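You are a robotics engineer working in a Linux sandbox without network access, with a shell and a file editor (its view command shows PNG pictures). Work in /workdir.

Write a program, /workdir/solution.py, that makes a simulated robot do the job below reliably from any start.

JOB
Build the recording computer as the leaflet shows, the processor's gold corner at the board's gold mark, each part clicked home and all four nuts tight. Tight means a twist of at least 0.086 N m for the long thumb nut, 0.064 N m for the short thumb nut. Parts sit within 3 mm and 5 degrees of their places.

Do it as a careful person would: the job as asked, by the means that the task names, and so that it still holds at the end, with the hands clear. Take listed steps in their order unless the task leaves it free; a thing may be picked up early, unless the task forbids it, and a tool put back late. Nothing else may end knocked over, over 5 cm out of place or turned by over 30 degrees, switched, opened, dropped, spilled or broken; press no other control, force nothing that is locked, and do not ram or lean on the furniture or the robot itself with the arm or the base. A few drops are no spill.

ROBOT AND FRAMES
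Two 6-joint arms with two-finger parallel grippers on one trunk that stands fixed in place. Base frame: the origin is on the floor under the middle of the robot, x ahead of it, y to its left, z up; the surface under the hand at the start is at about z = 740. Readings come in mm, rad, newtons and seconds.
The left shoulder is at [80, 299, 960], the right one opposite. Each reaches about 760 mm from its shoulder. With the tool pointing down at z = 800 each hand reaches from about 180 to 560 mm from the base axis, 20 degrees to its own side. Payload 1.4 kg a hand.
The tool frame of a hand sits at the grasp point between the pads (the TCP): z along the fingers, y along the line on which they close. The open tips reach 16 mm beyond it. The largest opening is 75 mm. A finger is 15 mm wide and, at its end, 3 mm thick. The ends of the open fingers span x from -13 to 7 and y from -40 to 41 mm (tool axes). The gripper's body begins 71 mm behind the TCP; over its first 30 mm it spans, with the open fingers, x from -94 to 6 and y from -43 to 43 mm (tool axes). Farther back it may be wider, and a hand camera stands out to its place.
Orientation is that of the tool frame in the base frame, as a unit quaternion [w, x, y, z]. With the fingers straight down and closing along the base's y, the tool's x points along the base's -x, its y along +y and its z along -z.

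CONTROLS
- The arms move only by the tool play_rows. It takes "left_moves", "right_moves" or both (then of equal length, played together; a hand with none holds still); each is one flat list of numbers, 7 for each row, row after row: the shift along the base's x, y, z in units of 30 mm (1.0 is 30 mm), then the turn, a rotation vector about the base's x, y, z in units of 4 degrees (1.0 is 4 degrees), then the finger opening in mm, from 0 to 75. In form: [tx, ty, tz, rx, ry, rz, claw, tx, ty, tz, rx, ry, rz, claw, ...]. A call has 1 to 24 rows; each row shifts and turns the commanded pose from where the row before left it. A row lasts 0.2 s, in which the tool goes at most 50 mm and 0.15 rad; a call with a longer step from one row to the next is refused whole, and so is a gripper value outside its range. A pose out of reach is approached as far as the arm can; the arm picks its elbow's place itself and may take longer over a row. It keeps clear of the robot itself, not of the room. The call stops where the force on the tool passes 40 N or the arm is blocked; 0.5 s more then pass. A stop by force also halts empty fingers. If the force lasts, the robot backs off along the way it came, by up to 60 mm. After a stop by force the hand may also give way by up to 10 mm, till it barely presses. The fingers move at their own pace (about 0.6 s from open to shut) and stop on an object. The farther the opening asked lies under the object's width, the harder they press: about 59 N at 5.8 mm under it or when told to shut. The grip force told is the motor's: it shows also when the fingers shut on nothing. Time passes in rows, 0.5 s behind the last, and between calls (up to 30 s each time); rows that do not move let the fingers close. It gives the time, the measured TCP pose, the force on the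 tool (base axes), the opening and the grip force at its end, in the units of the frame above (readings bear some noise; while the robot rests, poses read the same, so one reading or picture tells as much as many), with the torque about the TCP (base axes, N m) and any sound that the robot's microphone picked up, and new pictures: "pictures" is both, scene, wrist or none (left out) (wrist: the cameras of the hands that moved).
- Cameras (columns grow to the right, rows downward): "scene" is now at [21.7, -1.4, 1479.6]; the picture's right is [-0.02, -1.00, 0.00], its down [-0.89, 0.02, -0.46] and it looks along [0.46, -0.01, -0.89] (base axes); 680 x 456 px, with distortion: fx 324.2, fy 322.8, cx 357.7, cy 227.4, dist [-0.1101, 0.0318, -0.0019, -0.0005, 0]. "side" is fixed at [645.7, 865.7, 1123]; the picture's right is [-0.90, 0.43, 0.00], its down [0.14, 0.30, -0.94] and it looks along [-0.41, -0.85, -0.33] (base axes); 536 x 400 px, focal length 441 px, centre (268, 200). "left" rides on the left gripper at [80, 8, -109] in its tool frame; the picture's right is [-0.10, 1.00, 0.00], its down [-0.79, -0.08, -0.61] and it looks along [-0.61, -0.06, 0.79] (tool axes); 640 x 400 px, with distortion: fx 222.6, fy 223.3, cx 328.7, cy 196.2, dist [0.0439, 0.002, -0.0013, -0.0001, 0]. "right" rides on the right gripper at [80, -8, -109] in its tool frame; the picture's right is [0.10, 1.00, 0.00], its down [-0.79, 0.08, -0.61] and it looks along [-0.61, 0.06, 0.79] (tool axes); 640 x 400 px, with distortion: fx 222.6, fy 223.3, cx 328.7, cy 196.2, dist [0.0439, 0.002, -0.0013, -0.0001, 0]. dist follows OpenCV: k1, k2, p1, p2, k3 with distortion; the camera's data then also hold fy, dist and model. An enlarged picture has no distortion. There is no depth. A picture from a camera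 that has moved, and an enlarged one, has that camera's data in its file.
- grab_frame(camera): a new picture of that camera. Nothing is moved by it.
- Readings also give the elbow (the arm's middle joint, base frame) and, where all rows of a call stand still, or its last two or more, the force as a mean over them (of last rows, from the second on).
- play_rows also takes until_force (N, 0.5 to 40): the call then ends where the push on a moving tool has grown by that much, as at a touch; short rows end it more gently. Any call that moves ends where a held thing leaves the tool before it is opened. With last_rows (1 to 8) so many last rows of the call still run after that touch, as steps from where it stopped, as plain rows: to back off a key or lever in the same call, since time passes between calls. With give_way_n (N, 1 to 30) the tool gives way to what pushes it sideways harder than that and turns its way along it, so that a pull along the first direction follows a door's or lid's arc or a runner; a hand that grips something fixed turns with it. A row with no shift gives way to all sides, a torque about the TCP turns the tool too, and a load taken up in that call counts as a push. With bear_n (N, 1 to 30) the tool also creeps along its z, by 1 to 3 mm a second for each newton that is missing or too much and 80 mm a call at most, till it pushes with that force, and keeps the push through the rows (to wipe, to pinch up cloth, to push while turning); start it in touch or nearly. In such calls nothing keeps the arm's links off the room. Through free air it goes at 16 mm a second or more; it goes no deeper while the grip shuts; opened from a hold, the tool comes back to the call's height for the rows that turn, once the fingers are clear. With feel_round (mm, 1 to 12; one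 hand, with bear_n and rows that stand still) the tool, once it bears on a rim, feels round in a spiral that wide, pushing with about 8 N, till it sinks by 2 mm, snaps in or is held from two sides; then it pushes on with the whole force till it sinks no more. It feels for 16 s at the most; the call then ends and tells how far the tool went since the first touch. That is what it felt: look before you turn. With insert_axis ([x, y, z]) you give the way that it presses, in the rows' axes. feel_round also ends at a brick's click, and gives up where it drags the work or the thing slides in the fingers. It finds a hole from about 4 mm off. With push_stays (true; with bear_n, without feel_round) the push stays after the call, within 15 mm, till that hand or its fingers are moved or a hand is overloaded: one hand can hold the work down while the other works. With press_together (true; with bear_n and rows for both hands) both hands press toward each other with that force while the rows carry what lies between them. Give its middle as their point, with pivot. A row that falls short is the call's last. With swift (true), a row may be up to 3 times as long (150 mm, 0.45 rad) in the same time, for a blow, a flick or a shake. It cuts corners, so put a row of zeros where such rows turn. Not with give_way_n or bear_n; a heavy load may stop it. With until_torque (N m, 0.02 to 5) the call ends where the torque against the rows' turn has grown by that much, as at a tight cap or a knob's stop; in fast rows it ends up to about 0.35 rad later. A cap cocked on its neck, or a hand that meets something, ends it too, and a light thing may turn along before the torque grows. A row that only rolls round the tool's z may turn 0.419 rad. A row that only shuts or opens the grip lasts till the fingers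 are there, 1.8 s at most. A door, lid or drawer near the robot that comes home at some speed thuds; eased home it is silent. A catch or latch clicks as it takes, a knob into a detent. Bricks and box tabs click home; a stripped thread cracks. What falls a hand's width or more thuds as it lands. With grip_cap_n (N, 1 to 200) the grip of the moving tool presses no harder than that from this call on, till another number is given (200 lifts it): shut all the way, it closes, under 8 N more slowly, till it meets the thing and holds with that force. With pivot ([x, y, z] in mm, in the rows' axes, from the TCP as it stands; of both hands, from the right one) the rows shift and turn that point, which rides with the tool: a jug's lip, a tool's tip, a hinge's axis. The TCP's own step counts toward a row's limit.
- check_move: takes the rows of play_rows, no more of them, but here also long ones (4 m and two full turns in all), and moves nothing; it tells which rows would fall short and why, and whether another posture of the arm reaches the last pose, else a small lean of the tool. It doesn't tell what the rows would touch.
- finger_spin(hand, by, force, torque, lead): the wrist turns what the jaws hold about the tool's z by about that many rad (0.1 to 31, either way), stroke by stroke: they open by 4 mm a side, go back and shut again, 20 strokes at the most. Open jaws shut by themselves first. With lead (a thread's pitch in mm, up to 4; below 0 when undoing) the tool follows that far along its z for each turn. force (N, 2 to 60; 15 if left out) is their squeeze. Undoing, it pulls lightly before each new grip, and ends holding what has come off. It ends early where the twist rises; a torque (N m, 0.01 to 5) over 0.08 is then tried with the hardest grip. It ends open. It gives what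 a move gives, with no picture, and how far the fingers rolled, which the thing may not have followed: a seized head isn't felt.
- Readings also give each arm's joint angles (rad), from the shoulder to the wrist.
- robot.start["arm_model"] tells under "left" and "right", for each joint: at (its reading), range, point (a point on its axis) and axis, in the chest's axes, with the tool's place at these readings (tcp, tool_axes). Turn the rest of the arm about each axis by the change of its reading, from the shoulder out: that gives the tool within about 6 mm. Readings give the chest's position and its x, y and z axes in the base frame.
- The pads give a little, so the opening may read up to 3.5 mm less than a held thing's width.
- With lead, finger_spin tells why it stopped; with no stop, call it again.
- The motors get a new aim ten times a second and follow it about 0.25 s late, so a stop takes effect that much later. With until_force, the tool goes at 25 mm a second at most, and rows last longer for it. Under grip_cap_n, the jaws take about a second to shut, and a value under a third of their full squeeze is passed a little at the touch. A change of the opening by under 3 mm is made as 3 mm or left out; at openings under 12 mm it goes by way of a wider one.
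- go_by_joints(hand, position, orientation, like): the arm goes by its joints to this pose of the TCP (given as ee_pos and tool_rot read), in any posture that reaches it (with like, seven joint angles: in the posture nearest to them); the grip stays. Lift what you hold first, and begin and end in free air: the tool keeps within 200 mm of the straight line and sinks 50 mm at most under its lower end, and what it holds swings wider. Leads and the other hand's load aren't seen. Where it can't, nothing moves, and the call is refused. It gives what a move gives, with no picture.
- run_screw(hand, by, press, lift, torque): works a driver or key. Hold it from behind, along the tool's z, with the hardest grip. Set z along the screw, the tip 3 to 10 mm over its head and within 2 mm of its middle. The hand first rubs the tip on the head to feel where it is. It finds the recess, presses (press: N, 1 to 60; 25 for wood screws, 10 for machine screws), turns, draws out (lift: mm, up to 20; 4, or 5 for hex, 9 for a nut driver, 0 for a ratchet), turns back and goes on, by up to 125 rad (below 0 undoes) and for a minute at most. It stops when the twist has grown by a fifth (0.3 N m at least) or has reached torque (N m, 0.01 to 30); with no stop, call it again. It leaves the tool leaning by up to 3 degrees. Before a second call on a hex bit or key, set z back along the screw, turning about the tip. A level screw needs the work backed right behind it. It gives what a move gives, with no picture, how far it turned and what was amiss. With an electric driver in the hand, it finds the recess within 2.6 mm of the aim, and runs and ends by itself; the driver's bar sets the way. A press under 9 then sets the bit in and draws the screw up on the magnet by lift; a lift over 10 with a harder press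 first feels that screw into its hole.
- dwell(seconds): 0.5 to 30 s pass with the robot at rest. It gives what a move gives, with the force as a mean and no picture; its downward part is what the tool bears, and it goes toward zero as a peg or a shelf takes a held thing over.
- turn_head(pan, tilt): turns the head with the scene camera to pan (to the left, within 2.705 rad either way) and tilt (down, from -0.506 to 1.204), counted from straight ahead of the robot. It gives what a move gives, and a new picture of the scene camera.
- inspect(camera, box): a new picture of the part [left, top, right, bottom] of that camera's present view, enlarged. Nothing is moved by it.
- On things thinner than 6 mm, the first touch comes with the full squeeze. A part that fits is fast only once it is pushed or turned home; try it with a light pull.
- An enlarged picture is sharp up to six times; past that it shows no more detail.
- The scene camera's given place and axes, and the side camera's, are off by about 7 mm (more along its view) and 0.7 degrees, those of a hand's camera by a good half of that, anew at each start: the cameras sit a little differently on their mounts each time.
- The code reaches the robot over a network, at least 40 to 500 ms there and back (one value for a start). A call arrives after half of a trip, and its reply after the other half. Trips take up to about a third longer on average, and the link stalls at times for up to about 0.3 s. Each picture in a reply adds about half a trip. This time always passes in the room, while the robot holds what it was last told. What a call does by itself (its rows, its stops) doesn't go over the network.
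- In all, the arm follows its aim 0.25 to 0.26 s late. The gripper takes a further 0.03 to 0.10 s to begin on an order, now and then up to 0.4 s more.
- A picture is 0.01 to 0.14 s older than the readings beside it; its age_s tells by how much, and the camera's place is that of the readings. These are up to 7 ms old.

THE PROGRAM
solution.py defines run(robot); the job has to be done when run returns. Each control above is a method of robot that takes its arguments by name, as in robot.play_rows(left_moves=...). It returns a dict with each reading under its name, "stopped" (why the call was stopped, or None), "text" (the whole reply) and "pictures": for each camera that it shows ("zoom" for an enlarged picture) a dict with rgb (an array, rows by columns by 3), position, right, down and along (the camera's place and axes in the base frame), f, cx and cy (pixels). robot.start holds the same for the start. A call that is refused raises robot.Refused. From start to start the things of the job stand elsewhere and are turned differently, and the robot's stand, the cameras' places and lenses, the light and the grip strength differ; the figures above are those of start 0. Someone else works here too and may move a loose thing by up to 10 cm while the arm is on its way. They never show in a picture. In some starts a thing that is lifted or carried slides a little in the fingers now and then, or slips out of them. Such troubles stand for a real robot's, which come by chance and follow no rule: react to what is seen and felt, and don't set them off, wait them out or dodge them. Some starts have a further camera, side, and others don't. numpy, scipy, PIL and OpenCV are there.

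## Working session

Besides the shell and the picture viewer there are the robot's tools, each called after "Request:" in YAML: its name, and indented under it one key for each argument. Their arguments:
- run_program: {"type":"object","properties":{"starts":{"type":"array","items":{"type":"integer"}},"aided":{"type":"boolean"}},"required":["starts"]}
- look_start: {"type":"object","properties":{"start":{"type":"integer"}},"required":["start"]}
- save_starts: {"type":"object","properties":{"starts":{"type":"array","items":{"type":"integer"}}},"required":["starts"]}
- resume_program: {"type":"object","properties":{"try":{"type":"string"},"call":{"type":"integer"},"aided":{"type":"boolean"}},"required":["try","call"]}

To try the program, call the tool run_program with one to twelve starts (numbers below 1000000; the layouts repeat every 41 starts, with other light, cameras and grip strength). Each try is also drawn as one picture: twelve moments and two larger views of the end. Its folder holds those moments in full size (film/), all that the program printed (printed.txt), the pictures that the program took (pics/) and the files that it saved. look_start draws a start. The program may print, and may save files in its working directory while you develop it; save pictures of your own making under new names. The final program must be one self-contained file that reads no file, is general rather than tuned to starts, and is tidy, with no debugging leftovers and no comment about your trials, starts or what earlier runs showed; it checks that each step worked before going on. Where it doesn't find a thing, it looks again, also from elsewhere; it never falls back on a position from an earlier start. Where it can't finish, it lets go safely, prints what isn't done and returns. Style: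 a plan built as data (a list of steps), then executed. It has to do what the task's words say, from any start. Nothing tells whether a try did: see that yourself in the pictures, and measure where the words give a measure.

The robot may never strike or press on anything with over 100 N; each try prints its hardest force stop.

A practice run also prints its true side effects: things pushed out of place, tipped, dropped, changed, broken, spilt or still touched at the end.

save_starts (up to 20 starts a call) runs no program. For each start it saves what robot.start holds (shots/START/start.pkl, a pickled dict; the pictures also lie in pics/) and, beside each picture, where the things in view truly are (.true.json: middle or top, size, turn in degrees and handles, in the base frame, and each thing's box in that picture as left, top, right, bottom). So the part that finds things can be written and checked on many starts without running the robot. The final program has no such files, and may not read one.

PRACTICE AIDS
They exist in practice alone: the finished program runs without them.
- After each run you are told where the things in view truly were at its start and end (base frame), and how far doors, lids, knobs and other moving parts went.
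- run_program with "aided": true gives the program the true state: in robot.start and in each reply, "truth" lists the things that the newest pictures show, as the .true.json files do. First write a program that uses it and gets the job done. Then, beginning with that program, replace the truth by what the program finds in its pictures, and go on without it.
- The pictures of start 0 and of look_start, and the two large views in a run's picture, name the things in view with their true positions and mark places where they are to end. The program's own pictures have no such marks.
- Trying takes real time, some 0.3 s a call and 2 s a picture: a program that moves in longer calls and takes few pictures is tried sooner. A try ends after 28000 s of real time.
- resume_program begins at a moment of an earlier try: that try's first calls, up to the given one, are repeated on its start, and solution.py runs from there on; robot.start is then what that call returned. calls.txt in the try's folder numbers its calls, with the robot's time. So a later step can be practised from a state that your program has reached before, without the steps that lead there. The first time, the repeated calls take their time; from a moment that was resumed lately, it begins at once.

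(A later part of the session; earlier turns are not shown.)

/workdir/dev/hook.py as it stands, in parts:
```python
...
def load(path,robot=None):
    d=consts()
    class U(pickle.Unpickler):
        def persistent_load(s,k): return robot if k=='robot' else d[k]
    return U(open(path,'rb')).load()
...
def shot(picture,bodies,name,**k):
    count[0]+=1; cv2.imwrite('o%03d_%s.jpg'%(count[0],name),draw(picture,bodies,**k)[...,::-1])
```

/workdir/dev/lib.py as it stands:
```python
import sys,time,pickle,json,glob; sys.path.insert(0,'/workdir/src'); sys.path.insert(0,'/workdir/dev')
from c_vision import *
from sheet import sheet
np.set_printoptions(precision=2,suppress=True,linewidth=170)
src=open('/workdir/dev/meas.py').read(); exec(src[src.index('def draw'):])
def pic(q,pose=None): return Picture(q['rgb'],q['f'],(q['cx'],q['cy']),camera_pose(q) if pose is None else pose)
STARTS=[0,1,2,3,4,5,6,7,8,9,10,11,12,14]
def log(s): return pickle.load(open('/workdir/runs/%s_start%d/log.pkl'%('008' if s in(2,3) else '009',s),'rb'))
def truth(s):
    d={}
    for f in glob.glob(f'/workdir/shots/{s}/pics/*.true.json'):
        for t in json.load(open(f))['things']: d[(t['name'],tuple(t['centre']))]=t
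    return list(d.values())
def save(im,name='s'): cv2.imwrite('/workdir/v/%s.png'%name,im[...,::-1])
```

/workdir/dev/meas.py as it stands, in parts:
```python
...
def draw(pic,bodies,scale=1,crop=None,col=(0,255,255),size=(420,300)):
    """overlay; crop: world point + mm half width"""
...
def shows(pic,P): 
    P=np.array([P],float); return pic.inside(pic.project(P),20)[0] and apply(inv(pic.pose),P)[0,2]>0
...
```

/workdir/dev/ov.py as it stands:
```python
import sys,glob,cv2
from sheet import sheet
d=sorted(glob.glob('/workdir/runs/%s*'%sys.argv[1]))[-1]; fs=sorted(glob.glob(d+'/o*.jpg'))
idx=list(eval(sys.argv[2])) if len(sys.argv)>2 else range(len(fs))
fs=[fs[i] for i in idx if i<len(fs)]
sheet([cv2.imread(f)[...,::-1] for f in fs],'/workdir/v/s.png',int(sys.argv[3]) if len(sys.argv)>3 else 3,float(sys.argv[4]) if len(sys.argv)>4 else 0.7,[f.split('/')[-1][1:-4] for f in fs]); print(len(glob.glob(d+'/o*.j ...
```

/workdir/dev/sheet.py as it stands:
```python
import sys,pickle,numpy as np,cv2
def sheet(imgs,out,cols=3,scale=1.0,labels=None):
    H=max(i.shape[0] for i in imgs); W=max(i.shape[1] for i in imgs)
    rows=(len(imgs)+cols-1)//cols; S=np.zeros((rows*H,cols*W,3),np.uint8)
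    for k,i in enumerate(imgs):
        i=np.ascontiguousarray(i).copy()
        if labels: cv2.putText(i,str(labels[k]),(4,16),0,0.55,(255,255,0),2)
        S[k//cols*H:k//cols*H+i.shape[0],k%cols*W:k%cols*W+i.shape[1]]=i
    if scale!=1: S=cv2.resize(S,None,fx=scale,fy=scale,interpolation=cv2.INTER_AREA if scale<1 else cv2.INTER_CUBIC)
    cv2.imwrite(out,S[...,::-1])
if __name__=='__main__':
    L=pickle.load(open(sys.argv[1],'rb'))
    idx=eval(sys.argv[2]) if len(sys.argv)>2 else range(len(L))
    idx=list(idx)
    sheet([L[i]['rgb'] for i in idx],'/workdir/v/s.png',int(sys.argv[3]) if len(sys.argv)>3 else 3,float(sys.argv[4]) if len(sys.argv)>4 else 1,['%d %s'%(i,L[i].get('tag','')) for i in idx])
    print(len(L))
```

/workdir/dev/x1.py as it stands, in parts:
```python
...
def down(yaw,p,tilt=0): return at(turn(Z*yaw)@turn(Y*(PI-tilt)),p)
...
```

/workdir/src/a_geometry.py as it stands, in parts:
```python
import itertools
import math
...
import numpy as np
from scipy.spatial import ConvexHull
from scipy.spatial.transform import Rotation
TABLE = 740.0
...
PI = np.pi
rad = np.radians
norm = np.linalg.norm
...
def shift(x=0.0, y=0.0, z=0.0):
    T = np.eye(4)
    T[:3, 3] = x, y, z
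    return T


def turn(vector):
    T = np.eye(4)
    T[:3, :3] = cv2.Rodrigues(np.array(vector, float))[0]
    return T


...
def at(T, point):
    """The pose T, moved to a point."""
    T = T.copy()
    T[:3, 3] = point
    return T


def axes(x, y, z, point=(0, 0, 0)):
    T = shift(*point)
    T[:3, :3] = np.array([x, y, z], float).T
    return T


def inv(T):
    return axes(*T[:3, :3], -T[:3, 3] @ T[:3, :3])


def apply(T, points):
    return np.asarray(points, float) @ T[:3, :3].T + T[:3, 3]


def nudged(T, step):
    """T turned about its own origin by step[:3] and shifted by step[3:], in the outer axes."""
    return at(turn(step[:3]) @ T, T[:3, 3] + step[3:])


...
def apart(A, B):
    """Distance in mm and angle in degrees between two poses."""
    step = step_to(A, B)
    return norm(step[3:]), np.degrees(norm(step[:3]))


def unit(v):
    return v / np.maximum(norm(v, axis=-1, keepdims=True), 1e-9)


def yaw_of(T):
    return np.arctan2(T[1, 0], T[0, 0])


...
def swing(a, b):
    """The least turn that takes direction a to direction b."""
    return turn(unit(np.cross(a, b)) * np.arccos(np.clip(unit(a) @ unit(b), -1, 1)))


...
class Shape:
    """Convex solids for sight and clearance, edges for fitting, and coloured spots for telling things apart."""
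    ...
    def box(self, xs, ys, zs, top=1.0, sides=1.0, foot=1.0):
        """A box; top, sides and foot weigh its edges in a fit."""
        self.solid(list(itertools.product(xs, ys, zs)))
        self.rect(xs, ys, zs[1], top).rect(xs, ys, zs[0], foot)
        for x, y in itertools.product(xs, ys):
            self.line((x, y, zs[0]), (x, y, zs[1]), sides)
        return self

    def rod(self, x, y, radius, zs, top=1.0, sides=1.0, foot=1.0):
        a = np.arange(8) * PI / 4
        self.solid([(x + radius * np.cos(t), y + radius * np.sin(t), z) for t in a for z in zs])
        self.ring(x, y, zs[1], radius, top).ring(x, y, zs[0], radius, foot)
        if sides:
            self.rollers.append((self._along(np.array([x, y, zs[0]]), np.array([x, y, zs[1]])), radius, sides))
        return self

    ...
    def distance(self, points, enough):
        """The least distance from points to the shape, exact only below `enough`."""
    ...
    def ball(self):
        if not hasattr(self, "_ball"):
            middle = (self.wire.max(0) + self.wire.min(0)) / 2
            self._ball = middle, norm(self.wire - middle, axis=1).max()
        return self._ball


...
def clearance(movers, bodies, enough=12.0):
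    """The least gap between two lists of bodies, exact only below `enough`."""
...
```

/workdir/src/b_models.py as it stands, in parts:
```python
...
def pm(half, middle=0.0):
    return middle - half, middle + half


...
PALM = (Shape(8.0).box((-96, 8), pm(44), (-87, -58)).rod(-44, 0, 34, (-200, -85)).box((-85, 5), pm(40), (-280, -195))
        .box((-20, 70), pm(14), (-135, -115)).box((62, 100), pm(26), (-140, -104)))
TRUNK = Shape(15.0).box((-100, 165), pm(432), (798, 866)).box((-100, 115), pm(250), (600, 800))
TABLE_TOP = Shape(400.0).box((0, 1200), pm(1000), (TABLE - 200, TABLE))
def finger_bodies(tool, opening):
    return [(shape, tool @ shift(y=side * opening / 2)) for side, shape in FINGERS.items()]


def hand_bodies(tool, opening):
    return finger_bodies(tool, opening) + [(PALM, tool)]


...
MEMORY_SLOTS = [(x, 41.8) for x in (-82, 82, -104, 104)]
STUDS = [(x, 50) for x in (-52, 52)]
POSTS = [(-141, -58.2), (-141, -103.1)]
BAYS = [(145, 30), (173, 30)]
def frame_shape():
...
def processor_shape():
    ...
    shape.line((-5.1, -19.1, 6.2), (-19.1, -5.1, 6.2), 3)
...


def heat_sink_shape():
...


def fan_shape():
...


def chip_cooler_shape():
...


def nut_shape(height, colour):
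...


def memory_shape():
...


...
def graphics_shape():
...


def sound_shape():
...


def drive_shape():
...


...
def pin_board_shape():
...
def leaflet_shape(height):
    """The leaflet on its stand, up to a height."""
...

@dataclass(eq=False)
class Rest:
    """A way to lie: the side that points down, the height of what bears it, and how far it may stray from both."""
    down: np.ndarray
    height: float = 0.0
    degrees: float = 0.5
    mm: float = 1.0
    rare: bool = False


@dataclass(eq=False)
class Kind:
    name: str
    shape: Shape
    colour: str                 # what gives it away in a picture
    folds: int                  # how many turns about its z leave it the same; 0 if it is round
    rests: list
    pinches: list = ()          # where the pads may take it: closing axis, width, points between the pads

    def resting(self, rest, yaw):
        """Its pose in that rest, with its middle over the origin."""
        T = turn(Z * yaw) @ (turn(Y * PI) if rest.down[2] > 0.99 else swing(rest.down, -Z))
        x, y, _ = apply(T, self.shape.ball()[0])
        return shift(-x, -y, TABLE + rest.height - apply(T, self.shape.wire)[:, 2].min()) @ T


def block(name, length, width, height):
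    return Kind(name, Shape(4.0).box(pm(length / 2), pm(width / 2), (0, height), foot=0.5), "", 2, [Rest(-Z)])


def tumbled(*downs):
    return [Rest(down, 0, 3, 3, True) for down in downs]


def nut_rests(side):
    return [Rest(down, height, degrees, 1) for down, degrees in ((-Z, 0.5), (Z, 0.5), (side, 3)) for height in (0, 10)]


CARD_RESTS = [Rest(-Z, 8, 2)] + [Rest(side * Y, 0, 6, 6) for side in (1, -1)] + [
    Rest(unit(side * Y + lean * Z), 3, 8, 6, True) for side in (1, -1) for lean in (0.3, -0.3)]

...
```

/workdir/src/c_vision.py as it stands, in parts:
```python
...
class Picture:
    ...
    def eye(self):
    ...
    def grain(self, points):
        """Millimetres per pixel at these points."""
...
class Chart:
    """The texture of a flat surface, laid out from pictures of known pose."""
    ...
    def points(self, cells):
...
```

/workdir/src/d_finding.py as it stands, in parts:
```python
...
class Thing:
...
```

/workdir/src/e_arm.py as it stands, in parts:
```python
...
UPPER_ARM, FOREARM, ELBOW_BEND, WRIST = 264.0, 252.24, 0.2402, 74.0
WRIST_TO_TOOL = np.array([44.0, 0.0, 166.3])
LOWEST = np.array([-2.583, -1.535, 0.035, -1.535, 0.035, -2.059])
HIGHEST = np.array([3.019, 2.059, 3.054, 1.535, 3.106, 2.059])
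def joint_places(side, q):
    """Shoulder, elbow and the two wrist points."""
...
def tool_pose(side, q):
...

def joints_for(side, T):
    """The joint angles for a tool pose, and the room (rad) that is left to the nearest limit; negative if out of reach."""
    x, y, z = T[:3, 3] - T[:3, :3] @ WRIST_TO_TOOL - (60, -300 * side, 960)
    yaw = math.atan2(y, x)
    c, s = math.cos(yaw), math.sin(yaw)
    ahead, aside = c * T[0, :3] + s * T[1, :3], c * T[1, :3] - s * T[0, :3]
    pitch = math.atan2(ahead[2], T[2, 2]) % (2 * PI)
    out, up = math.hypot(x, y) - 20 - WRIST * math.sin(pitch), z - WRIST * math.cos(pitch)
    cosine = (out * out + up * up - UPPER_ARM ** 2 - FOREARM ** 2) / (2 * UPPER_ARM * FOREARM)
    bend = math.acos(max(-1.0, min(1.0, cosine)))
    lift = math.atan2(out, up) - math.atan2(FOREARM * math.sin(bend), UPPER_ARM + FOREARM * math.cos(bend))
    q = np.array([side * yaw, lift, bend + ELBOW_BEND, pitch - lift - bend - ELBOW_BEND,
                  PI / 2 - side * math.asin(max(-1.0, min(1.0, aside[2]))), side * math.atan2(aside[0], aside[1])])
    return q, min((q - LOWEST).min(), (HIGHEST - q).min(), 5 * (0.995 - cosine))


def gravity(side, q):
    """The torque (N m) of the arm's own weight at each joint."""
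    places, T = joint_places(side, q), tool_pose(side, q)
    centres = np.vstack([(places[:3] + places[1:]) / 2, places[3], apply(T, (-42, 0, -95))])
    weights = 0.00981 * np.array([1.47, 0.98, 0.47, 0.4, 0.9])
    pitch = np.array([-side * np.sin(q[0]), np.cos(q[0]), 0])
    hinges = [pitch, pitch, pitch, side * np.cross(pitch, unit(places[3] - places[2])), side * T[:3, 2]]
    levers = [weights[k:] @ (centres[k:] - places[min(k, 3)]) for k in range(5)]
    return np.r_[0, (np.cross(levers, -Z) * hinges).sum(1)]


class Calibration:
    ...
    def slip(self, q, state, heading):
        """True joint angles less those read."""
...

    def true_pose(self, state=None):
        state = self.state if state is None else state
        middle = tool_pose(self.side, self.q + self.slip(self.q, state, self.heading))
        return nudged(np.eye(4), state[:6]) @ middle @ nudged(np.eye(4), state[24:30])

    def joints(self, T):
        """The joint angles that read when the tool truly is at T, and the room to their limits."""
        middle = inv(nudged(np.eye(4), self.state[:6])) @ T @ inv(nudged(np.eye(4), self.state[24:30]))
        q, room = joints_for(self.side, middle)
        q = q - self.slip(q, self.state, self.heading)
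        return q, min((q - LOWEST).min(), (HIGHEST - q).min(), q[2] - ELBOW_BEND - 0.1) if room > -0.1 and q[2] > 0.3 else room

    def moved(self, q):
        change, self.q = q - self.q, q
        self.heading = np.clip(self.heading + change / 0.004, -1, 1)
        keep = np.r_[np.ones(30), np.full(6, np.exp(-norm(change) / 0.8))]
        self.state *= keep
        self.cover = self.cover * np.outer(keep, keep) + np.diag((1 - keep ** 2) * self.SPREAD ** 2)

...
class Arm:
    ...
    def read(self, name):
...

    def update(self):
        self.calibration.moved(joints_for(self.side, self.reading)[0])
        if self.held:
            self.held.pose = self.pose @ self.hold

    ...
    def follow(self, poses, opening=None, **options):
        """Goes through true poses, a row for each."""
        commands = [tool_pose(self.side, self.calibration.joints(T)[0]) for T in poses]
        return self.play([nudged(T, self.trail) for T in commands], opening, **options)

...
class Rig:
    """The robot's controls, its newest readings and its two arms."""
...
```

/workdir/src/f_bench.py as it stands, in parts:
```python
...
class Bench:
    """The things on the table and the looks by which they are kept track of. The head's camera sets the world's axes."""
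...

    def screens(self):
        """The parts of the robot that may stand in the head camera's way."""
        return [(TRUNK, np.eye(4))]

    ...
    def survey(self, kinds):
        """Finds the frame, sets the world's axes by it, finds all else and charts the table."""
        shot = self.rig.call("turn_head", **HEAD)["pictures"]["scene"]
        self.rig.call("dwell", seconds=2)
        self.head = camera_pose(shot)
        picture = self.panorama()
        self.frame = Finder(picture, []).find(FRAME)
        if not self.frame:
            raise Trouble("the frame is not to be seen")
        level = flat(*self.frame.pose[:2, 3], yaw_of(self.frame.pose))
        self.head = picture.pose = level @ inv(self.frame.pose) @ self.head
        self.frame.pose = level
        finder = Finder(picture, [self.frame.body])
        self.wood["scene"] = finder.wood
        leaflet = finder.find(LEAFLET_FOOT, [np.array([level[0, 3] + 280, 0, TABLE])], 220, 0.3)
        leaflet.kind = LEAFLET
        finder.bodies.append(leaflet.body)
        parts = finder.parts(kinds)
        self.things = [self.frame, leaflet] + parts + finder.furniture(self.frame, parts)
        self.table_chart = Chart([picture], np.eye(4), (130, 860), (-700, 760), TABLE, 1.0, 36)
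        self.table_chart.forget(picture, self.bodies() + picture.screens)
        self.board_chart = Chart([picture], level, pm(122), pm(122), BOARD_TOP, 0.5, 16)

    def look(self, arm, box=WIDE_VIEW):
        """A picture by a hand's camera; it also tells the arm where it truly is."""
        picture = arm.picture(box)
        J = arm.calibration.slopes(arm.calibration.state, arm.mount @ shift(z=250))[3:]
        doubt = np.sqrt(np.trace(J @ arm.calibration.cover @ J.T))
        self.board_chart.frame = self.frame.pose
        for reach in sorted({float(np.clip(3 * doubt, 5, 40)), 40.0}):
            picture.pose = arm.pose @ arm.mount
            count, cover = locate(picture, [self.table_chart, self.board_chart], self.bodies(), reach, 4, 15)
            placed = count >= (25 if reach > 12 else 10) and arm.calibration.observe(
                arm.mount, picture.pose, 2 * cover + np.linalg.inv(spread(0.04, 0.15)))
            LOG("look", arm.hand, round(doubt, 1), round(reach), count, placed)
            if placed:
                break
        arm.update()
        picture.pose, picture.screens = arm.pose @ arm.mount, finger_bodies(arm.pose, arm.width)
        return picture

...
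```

View /workdir/v/s.png

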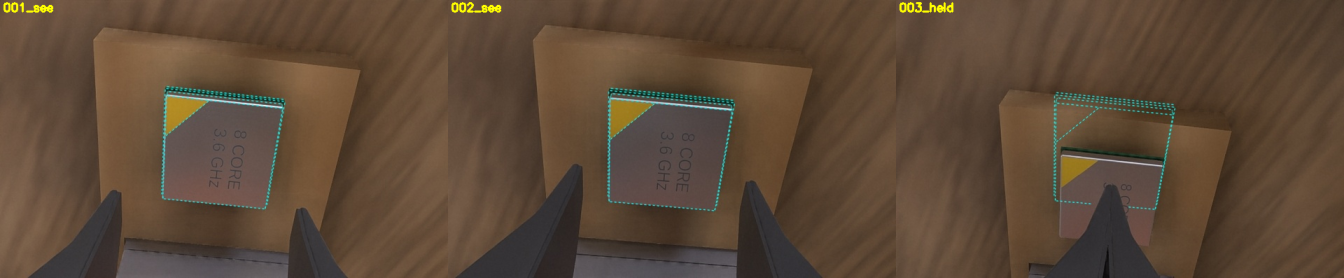

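```bash
cd /workdir
python3 - <<'E'
p='/workdir/src/e_arm.py'; s=open(p).read()
a=s.index('def joints_for'); b=s.index('def gravity')
s=s[:a]+'''def joints_for(side, T):
    """The joint angles for tool poses, and the room (rad) that is left to the nearest limit; negative if out of reach."""
    x, y, z = np.moveaxis(T[..., :3, 3] - T[..., :3, :3] @ WRIST_TO_TOOL - (60, -300 * side, 960), -1, 0)
    yaw = np.arctan2(y, x)
    c, s = np.cos(yaw)[..., None], np.sin(yaw)[..., None]
    ahead, aside = c * T[..., 0, :3] + s * T[..., 1, :3], c * T[..., 1, :3] - s * T[..., 0, :3]
    pitch = np.arctan2(ahead[..., 2], T[..., 2, 2]) % (2 * PI)
    out, up = np.hypot(x, y) - 20 - WRIST * np.sin(pitch), z - WRIST * np.cos(pitch)
    cosine = (out * out + up * up - UPPER_ARM ** 2 - FOREARM ** 2) / (2 * UPPER_ARM * FOREARM)
    bend = np.arccos(np.clip(cosine, -1, 1))
    lift = np.arctan2(out, up) - np.arctan2(FOREARM * np.sin(bend), UPPER_ARM + FOREARM * np.cos(bend))
    q = np.stack([side * yaw, lift, bend + ELBOW_BEND, pitch - lift - bend - ELBOW_BEND,
                  PI / 2 - side * np.arcsin(np.clip(aside[..., 2], -1, 1)), side * np.arctan2(aside[..., 0], aside[..., 1])], -1)
    return q, np.minimum(room_of(q), 5 * (0.995 - cosine))


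def room_of(q):
    """How far joint angles are from the limits and from the wrist's singular poses."""
    return np.minimum(np.minimum(q - LOWEST, HIGHEST - q).min(-1), 1.2 - abs(q[..., 4] - PI / 2))


'''+s[b:]
a=s.index('    def joints(self, T):'); b=s.index('    def moved')
s=s[:a]+'''    def bare_joints(self, T):
        return joints_for(self.side, inv(nudged(np.eye(4), self.state[:6])) @ T @ inv(nudged(np.eye(4), self.state[24:30])))

    def joints(self, T):
        """The joint angles that are read when the tool truly is at T."""
        q = self.bare_joints(T)[0]
        return q - self.slip(q, self.state, self.heading)

    def room(self, T):
        """The room that the joints have left when the tool truly is at these poses."""
        q, _ = self.bare_joints(T)
        q = q - self.state[6:12] - self.state[12:18] * (0, 8, 5.5, 0, 0, 0)
        wrist = T[..., :3, 3] - T[..., :3, :3] @ WRIST_TO_TOOL
        bend = np.minimum(q[..., 2], self.bare_joints(T)[0][..., 2]) - ELBOW_BEND
        return np.minimum(np.minimum(room_of(q), 0.7 * (bend - 0.15)), (wrist[..., 0] - 100) / 400)

    def pose_at(self, q):
        """The true pose of the tool when these joint angles are read."""
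        return self.true_pose(q=q)

'''+s[b:]
s=s.replace('''    def true_pose(self, state=None):
        state = self.state if state is None else state
        middle = tool_pose(self.side, self.q + self.slip(self.q, state, self.heading))''','''    def true_pose(self, state=None, q=None):
        """The true pose of the tool when these joint angles are read."""
        state, q = self.state if state is None else state, self.q if q is None else q
        middle = tool_pose(self.side, q + self.slip(q, state, self.heading))''')
s=s.replace('''    def pose_at(self, q):
        """The true pose of the tool when these joint angles are read."""
        return self.true_pose(q=q)

''','')
s=s.replace('''        q, _ = self.bare_joints(T)
        q = q - self.state[6:12] - self.state[12:18] * (0, 8, 5.5, 0, 0, 0)
        wrist = T[..., :3, 3] - T[..., :3, :3] @ WRIST_TO_TOOL
        bend = np.minimum(q[..., 2], self.bare_joints(T)[0][..., 2]) - ELBOW_BEND
''','''        bare = self.bare_joints(T)[0]
        q = bare - self.state[6:12] - self.state[12:18] * (0, 8, 5.5, 0, 0, 0)
        wrist = T[..., :3, 3] - T[..., :3, :3] @ WRIST_TO_TOOL
        bend = np.minimum(q[..., 2], bare[..., 2]) - ELBOW_BEND
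''')
s=s.replace("self.calibration.joints(T)[0]) for T in poses]","self.calibration.joints(T)) for T in poses]")
s=s.replace('''    def update(self):
        self.calibration''','''    def bodies(self, T, opening):
        """The hand and the forearm with the tool at a pose."""
        _, elbow, wrist, _ = joint_places(self.side, self.calibration.bare_joints(T)[0])
        return hand_bodies(T, opening) + [(FOREARM_SHAPE, at(swing(Z, elbow - wrist), wrist))]

    def update(self):
        self.calibration''')
open(p,'w').write(s)

p='/workdir/src/b_models.py'; s=open(p).read()
s=s.replace('''TRUNK = Shape''','''FOREARM_SHAPE = Shape(15.0).rod(0, 0, 48, (-35, 280))
TRUNK = Shape''')
a=s.index('@dataclass(eq=False)\nclass Kind')
s=s[:a]+'''@dataclass(eq=False)
class Grasp:
    pose: np.ndarray            # of the tool, in the part's frame
    width: float
    cost: float


def pinch(axis, width, points, cost=0.0):
    """Grasps that close along an axis at one of the points, the best point first, with the fingers at any angle."""
    first = np.roll(axis, 1)
    for point, sign, angle in itertools.product(points, (1, -1), rad(np.arange(0, 360, 15))):
        way = apply(turn(axis * angle), first)
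        pose = axes(np.cross(sign * axis, way), sign * axis, way, point) @ shift(-0.7, 0, -12)
        yield Grasp(pose, width, cost + norm(np.subtract(point, points[0])) / 40)


@dataclass(eq=False)
class Kind:
    name: str
    shape: Shape
    colour: str                 # what gives it away in a picture
    folds: int                  # how many turns about its z leave it the same; 0 if it is round
    rests: list
    pinches: list = ()

    def resting(self, rest, yaw):
        """Its pose in that rest, with its middle over the origin."""
        T = turn(Z * yaw) @ (turn(Y * PI) if rest.down[2] > 0.99 else swing(rest.down, -Z))
        x, y, _ = apply(T, self.shape.ball()[0])
        return shift(-x, -y, TABLE + rest.height - apply(T, self.shape.wire)[:, 2].min()) @ T

    @functools.cached_property
    def likenesses(self):
        """The turns that leave it the same."""
        return np.array([turn(Z * a) for a in np.linspace(0, 2 * PI, self.folds or 24, endpoint=False)])

    @functools.cached_property
    def grasps(self):
        """Its grasps in which nothing but the pads touches it."""
        body = [(self.shape, np.eye(4))]
        return [grasp for entry in self.pinches for grasp in pinch(*entry)
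                if clearance(finger_bodies(grasp.pose, grasp.width + 2), body, 1) > 0
                and clearance([(PALM, grasp.pose)], body, 6) > 5]


def block(name, length, width, height):
    return Kind(name, Shape(4.0).box(pm(length / 2), pm(width / 2), (0, height), foot=0.5), "", 2, [Rest(-Z)])


def tumbled(*downs):
    return [Rest(down, 0, 3, 3, True) for down in downs]


def nut_rests(side):
    return [Rest(down, height, degrees, 1) for down, degrees in ((-Z, 0.5), (Z, 0.5), (side, 3)) for height in (0, 10)]


def upright(*heights):
    return [(0, 0, z) for z in heights]


CARD_RESTS = [Rest(-Z, 8, 2)] + [Rest(side * Y, 0, 6, 6) for side in (1, -1)] + [
    Rest(unit(side * Y + lean * Z), 3, 8, 6, True) for side in (1, -1) for lean in (0.3, -0.3)]

FRAME = Kind("frame", frame_shape(), "green", 1, [Rest(-Z, 8.6 + dz, 0.3, 15) for dz in (0, -14, 14)])
LEAFLET_FOOT = Kind("leaflet", leaflet_shape(60), "", 1, [Rest(-Z)])
LEAFLET = Kind("leaflet", leaflet_shape(320), "", 1, [Rest(-Z)])
PIN_BOARD = Kind("pin board", pin_board_shape(), "", 2, [Rest(-Z)])
MEMORY_RACK = block("memory rack", 132, 151, 14)
CARD_RACK = block("card rack", 180, 122, 16)
STAND = block("stand", 140, 90, 18)
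PROCESSOR = Kind("processor", processor_shape(), "gold", 1, [Rest(-Z, 26), Rest(-Z, 0, 0.5, 1, True)] + tumbled(Z),
                 [(axis, 40, upright(4.5, 6, 7.5)) for axis in (X, Y)])
HEAT_SINK = Kind("heat sink", heat_sink_shape(), "grey", 2, [Rest(-Z)] + tumbled(Z, Y),
                 [(axis, 56, upright(26, 33)) for axis in (X, Y)])
LONG_NUT = Kind("long nut", nut_shape(46, "grey"), "", 0, nut_rests(unit(X - 0.132 * Z)), [(Y, 20, upright(39))])
FAN = Kind("fan", fan_shape(), "blue", 4, [Rest(-Z)] + tumbled(X), [(X, 50, upright(12, 15))])
MEMORY = Kind("memory stick", memory_shape(), "red", 2, [Rest(-Z, 6.5, 3)] + tumbled(X),
              [(X, 6.6, [(0, y, z) for y in (0, 14, 35, 55) for z in (26, 32)]), (Z, 39, [(0, 0, 19.5), (0, 35, 19.5)], 1)])
CHIP_COOLER = Kind("chip cooler", chip_cooler_shape(), "purple", 4, [Rest(-Z)] + tumbled(X), [(X, 36, upright(12, 15))])
GRAPHICS = Kind("graphics card", graphics_shape(), "grey", 1, CARD_RESTS,
                [(Y, 16.6, [(x, -7.5, z) for x, z in ((76, 44), (60, 44), (95, 44), (120, 44), (145, 35))]),
                 (Z, 61, [(x, y, 30.5) for x in (90, 65, 112) for y in (0, -4)], 0.3),
                 (Z, 47.5, [(x, -8, 34.75) for x in (90, 65, 120)], 0.3)])
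SOUND = Kind("sound card", sound_shape(), "blue", 1, CARD_RESTS,
             [(Y, 11.8, [(x, -5.1, z) for x, z in ((62, 44), (80, 44), (105, 35))]), (Y, 1.6, [(42, 0, 50)]),
              (Z, 52.5, [(x, y, 34.75) for x in (70, 100) for y in (0, -4)], 0.3),
              (Z, 39, [(x, -7, 34.5) for x in (70, 100)], 0.3)])
SHORT_NUT = Kind("short nut", nut_shape(17, "gold"), "gold", 0, nut_rests(X), [(Y, 20, upright(10, 12.5))])
DRIVE = Kind("drive", drive_shape(), "orange", 1, [Rest(-Z, 5, 2)] + tumbled(X, -X),
             [(X, 7, [(0, 0, 80), (0, 0, 90), (0, 20, 80), (0, -20, 80), (0, 20, 50), (0, -20, 50), (0, 0, 20)]),
              (Y, 70, upright(80, 50), 1.5)])
'''
open(p,'w').write(s)
E
sed -i 's/^import itertools$/import functools\nimport itertools/; s/^from scipy.spatial import ConvexHull/from scipy.sparse.csgraph import dijkstra\nfrom scipy.spatial import ConvexHull/' src/a_geometry.py
cat > src/g_planning.py <<'E'
from f_bench import *

HOVER = 30.0        # mm between a grasp and the pose from which it is approached
ROOMY = 30.0        # mm that a travelling hand keeps from all things
MEETING_PLACES = np.array([at(axes(*R.T), place) for place in ((360, 0, 960), (430, 0, 940))
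                           for R in Rotation.random(1500, random_state=0).as_matrix()])


# ---------------------------------------------------------------- planning who takes a part how

def opening_for(grasp, gap=4.0):
    return min(75.0, grasp.width + 2 * gap)


@dataclass(eq=False)
class Stance:
    """An arm with a grasp on a part that is in some place."""
    arm: Arm
    grasp: Grasp
    place: np.ndarray           # the part's pose
    likeness: np.ndarray        # the turn of the part in which the grasp is meant
    cost: float
    in_air: bool = False

    @property
    def tool(self):
        return self.place @ self.likeness @ self.grasp.pose

    def away(self, mm):
        """The tool's pose, backed off on the way by which it comes and goes."""
        return self.tool @ shift(z=-mm) if self.in_air else shift(z=mm) @ self.tool


class Planner:
    """Finds stances that bring a part to its seat: take, put, and in between set down and take again, or hand over."""

    def __init__(self, bench, thing, seat, rise, spoiled=()):
        self.bench = bench
        self.thing = thing
        self.kind = thing.kind
        self.seat = seat
        self.rise = rise
        self.spoiled = spoiled
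        self.obstacles = bench.bodies(thing) + [(TABLE_TOP, np.eye(4)), (TRUNK, np.eye(4))]
        self.holds = list(itertools.product(bench.rig.arms, self.kind.grasps))
        self.costs = functools.cache(self.costs)
        self.checked = functools.cache(self.checked)
        self.link = functools.cache(self.link)

    @functools.cache
    def places(self, where):
        if where == "table":
            return self.spots()
        return {"start": self.thing.pose[None], "seat": self.seat[None], "air": MEETING_PLACES}[where]

    def spots(self):
        """Poses in which the part may be set down, well within what surely is table."""
        rests = [rest for rest in self.kind.rests if rest.height == 0 and self.kind not in (MEMORY, DRIVE)
                 and (self.kind.folds == 0 or rest.down[2] < -0.99 or self.kind in (GRAPHICS, SOUND) and not rest.rare)]
        grid = np.array(list(itertools.product(np.arange(220, 600, 20), np.arange(-460, 461, 20), [TABLE + 15])))
        grid = grid[self.bench.on_table(grid, 10)]
        size = self.kind.shape.ball()[1]
        free = [min(shape.distance(apply(inv(T), p[None]), 200) for shape, T in self.bench.bodies(self.thing)) for p in grid]
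        grid = grid[np.array(free) > size + 22]
        chosen = []
        for aim in ((330, -330), (330, 330), (260, 0), (300, -150), (300, 150), (420, -250), (420, 250)):
            chosen += [tuple(grid[norm(grid[:, :2] - aim, axis=1).argmin(), :2])] if len(grid) else []
        poses = [shift(*spot) @ self.kind.resting(rest, yaw) for spot in sorted(set(chosen)) for rest in rests
                 for yaw in rad(np.arange(0, 360 / ((self.kind.folds or 360) if abs(rest.down[2]) > 0.99 else 1), 30))]
        return np.array(poses).reshape(-1, 4, 4)

    def costs(self, hold, where):
        """What a hold costs in each place and likeness, going by reach and tilt alone."""
        arm, grasp = hold
        likenesses = self.kind.likenesses[:1 if where == "air" else None]
        tools = self.places(where)[:, None] @ (likenesses @ grasp.pose)
        room = arm.calibration.room(tools)
        if where == "air":
            room = np.minimum(room, arm.calibration.room(tools @ shift(z=-1.5 * HOVER)))
            cost = 3 * np.maximum(0.5 - room, 0) + np.maximum(-tools[..., 2, 2] * -1, 0)
        else:
            room = np.minimum(room, arm.calibration.room(shift(z=HOVER + self.rise * (where == "seat")) @ tools) + 0.02)
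            tilt = np.arccos(np.clip(-tools[..., 2, 2], -1, 1))
            cost = 4 * np.maximum(0.2 - room, 0) + (2.0 if where == "seat" else 0.7) * tilt ** 2
            cost += 3 * abs(tools[..., 2, 1]) * (self.kind.folds == 0) + np.where(tilt > 1.6, np.inf, 0)
        return np.where(room > 0.04, cost, np.inf)

    def checked(self, hold, where, place, likeness):
        """The stance with the cost of its tight spots added, or None if it would touch something."""
        cost = self.costs(hold, where)[place, likeness]
        stance = Stance(*hold, self.places(where)[place], self.kind.likenesses[likeness], cost, where == "air")
        stance.cost += sum(3.0 for arm, T in self.spoiled if arm is stance.arm and max(apart(T, stance.tool)) < 12)
        arm, opening = stance.arm, opening_for(stance.grasp, 3)
        for mm in (0, 0.5 * HOVER, HOVER + self.rise * (where == "seat")):
            bodies = arm.bodies(stance.away(mm), opening)
            gap = clearance(bodies[2:], self.obstacles, 14) - 5
            gap = min(gap, clearance(bodies[:2], self.obstacles, 5) + (0.8 if mm == 0 else 0)) if gap > 0 else gap
            if gap < 1 or where == "air" and clearance(bodies + [(self.kind.shape, stance.place)], self.obstacles, 30) < 30:
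                return None
            stance.cost = max(stance.cost, cost + 1.5 / gap - 0.3)
        return stance

    def ends(self, where, most=30):
        """The best stance of each hold at the start or the seat, cheapest first."""
        entries = [(hold[1].cost + cost, k, likeness) for k, hold in enumerate(self.holds)
                   for likeness, cost in enumerate(self.costs(hold, where)[0]) if cost < np.inf]
        best = {}
        for bound, k, likeness in sorted(entries):
            hold = self.holds[k]
            if hold not in best or best[hold].cost > bound - hold[1].cost + 0.1:
                stance = self.checked(hold, where, 0, likeness)
                if stance and (hold not in best or stance.cost < best[hold].cost):
                    best[hold] = stance
        return sorted(best.values(), key=lambda stance: stance.cost + stance.grasp.cost)

    def set_down(self, giver, taker):
        """Stances in which one hold sets the part down and another takes it."""
        costs = [self.costs(hold, "table") for hold in (giver, taker)]
        total = costs[0].min(1, initial=np.inf) + costs[1].min(1, initial=np.inf)
        for place in np.argsort(total)[:min(6, np.isfinite(total).sum())]:
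            pair = [next(filter(None, (self.checked(hold, "table", place, likeness)
                                       for likeness in np.argsort(cost[place])[:4] if cost[place, likeness] < np.inf)), None)
                    for hold, cost in zip((giver, taker), costs)]
            if all(pair):
                return 2.0 + pair[0].cost + pair[1].cost, pair

    def hand_over(self, giver, taker):
        """Stances in which one hand passes the part to the other."""
        options = []
        for likeness in self.kind.likenesses[::1 if self.kind.folds else 3]:
            hold = taker[0], Grasp(likeness @ taker[1].pose, taker[1].width, 0)
            hands = [hand_bodies(grasp.pose, opening_for(grasp, 6)) for _, grasp in (giver, hold)]
            gap = clearance([hands[0][2]], hands[1], 32) / 4
            gap = min(gap, clearance([hands[1][2]], hands[0][:2], 32) / 4) if gap > 3 else gap
            gap = min(gap, clearance(hands[0][:2], hands[1][:2], 8)) if gap > 3 else gap
            if gap > 3:
                total = (self.costs(giver, "air") + self.costs(hold, "air"))[:, 0]
                for place in np.argsort(total)[:min(3, np.isfinite(total).sum())]:
                    pair = [self.checked(one, "air", place, 0) for one in (giver, hold)]
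                    if all(pair) and clearance(*(s.arm.bodies(s.tool, 20)[2:] for s in pair), 20) > 12:
                        pair[1] = Stance(*taker, pair[1].place, likeness, pair[1].cost, True)
                        options.append((2.5 + 8 / gap + pair[0].cost + pair[1].cost, pair))
                        break
        return min(options, key=lambda option: option[0], default=None)

    def link(self, giver, taker):
        options = [self.set_down(giver, taker), self.hand_over(giver, taker) if giver[0] is not taker[0] else None]
        return min(filter(None, options), key=lambda option: option[0], default=None)

    def route(self, holding=None):
        """Stances in pairs, each for taking the part and for putting it; None if there is no way."""
        firsts, lasts = [holding] if holding else self.ends("start"), self.ends("seat")
        pairs = [(a.cost + a.grasp.cost + b.cost + 2 * b.grasp.cost, a, b) for a in firsts for b in lasts]
        pairs.sort(key=lambda entry: entry[0])
        cost, best = min(((cost, [a, b]) for cost, a, b in pairs if (a.arm, a.grasp) == (b.arm, b.grasp)),
                         key=lambda entry: entry[0], default=(np.inf, None))
        for count, (ends, a, b) in enumerate(pairs):
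            if ends + 2.5 > cost or count > (150 if best else 500):
                break
            link = self.link((a.arm, a.grasp), (b.arm, b.grasp))
            if link and ends + link[0] < cost:
                cost, best = ends + link[0], [a, *link[1], b]
        middles = sorted(self.holds, key=lambda hold: hold[1].cost + np.random.default_rng(id(hold) % 1000).random())
        for (ends, a, b), middle in itertools.product(pairs[:3], middles):
            if ends + 7 > cost:
                break
            one = self.link((a.arm, a.grasp), middle)
            two = one and ends + one[0] + 3 < cost and self.link(middle, (b.arm, b.grasp))
            if two and ends + one[0] + two[0] + middle[1].cost < cost:
                cost, best = ends + one[0] + two[0] + middle[1].cost, [a, *one[1], *two[1], b]
        self.cost = cost
        return best
E
python3 - <<'E'
p='/workdir/src/f_bench.py'; s=open(p).read()
s=s.replace('''    def screens(self):''','''    def on_table(self, points, margin):
        """Which points lie among the things that stood on the table, and so surely over it."""
        return (points[:, :2] @ self.rim[:, :2].T + self.rim[:, 2]).max(1) < -margin

    def screens(self):''')
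s=s.replace('''        self.table_chart = Chart(''','''        self.chart_rim()
        self.table_chart = Chart(''')
s=s.replace('''    def look(self''','''    def chart_rim(self):
        feet = [thing.middle[None] for thing in self.things] + [apply(self.frame.pose, FRAME.shape.corners[0] * 0.9)]
        self.rim = ConvexHull(np.vstack(feet)[:, :2]).equations

    def look(self''')
open(p,'w').write(s)
E
cat > dev/t_plan.py <<'E'
from hook import *
from g_planning import *
import b_models as M
class Fake:
    def __init__(s): s.start=pickle.load(open('/workdir/shots/0/start.pkl','rb'))
K={v.name:v for k,v in vars(M).items() if isinstance(v,Kind)}
STEPS=[(PROCESSOR,shift(0,50,28),5),(HEAT_SINK,shift(0,50,33),20)]+[(LONG_NUT,shift(x,y,40),17) for x,y in STUDS]+[(FAN,shift(0,50,69),5)]+[(MEMORY,shift(x,y,27),6) for x,y in MEMORY_SLOTS]+[(CHIP_COOLER,shift(82,-82,26.4),5),(GRAPHICS,shift(*POSTS[0],29),11),(SOUND,shift(*POSTS[1],29),11)]+[(SHORT_NUT,shift(x,y,92),10) for x,y in POSTS]+[(DRIVE,shift(x,y,13)@turn(Z*PI),20) for x,y in BAYS]
def tilt(s): return int(round(np.degrees(np.arccos(np.clip(-s.tool[2,2],-1,1)))))
def desc(r): return ' '.join('%s%s%d'%(s.arm.hand[0].upper(),'a' if s.in_air else '',tilt(s)) for s in r) if r else 'NONE'
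def bench(s):
    b=Bench(Rig(Fake())); b.things=[Thing(K[n],T,K[n].rests[i]) for n,T,i in pickle.load(open('/workdir/dev/found%d.pkl'%s,'rb'))]; b.frame=b.things[0]; b.chart_rim(); return b
if __name__=='__main__':
  for s in eval(sys.argv[1]):
    b=bench(s); done=[]; out=[]; t00=time.time()
    for kind,seat,rise in STEPS:
        c=[t for t in b.things if t.kind is kind and t not in done]
        if not c: out.append(kind.name[:5]+' ?'); continue
        t=c[0]; t0=time.time(); p=Planner(b,t,b.frame.pose@seat,rise); r=p.route()
        out.append('%s %s (%.1f%s)'%(kind.name[:5],desc(r),p.cost,'' if r else ' %d/%d'%(len(p.ends('start')),len(p.ends('seat'))))+(' %.0fs'%(time.time()-t0) if time.time()-t0>5 else '')); t.pose=b.frame.pose@seat; done.append(t)
    print(s,b.frame.pose[:2,3].round(),round(np.degrees(yaw_of(b.frame.pose))),'%.0fs'%(time.time()-t00),' | '.join(out),flush=True)
E
cd dev; time python3 t_plan.py "[0]"
```

```text
0 [382.  60.] -89 27s proce NONE (inf 9/0) | heat  R15 R15 (0.2) | long  L0 L0 (0.1) | long  R0 R0 (0.0) | fan R15 R15 (0.5) | memor L1 L0 (0.1) | memor L16 L15 (0.2) | memor L4 L0 (0.0) | memor L15 L15 (0.2) | chip  R30 R30 (0.7) | graph L1 L0 (0.0) | sound L0 L0 (0.0) | short R30 R30 (0.8) | short R30 R30 (0.8) | drive R1 R0 (4.7) | drive R0 R0 (0.0)
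real	0m27.282s
user	0m27.340s
sys	0m0.064s
```

```bash
cd /workdir/dev; python3 - <<'E'
from lib import *
pics,BW=pickle.load(open('world0.pkl','rb'))
for p in pics:
    if not hasattr(p,'screens'): p.screens=[]
ims=[]
for P,hw in (((0,50,28),45),((82,-82,28),30)):
    W=apply(BW,P); c=sorted([(p.grain(W[None])[0],i) for i,p in enumerate(pics) if shows(p,W)])
    print(c[:8]); seen=set()
    for g,i in c:
        if pics[i].group in seen: continue
        seen.add(pics[i].group); ims.append(draw(pics[i],[],crop=(W,hw),size=(480,360)))
        if len(seen)==3: break
ims=[(255*(i/255.)**0.7).astype(np.uint8) for i in ims]
sheet(ims,'/workdir/v/s.png',3,1)
E
```

```text
[(np.float64(0.21029820674692923), 134), (np.float64(0.2110430371416057), 133), (np.float64(0.3389496319763078), 118), (np.float64(0.3389496319763078), 120), (np.float64(0.4026655847529883), 25), (np.float64(0.405658935814191), 24), (np.float64(0.4063839741266382), 21), (np.float64(0.4251939441277461), 7)]
[(np.float64(0.35448728213449754), 13), (np.float64(0.35881857087543134), 14), (np.float64(0.3621774965760483), 15), (np.float64(0.3944920026530579), 4), (np.float64(0.39488293511278816), 3), (np.float64(0.39678688302067433), 1), (np.float64(0.3972659309298433), 0), (np.float64(0.5047501117865434), 24)]
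```

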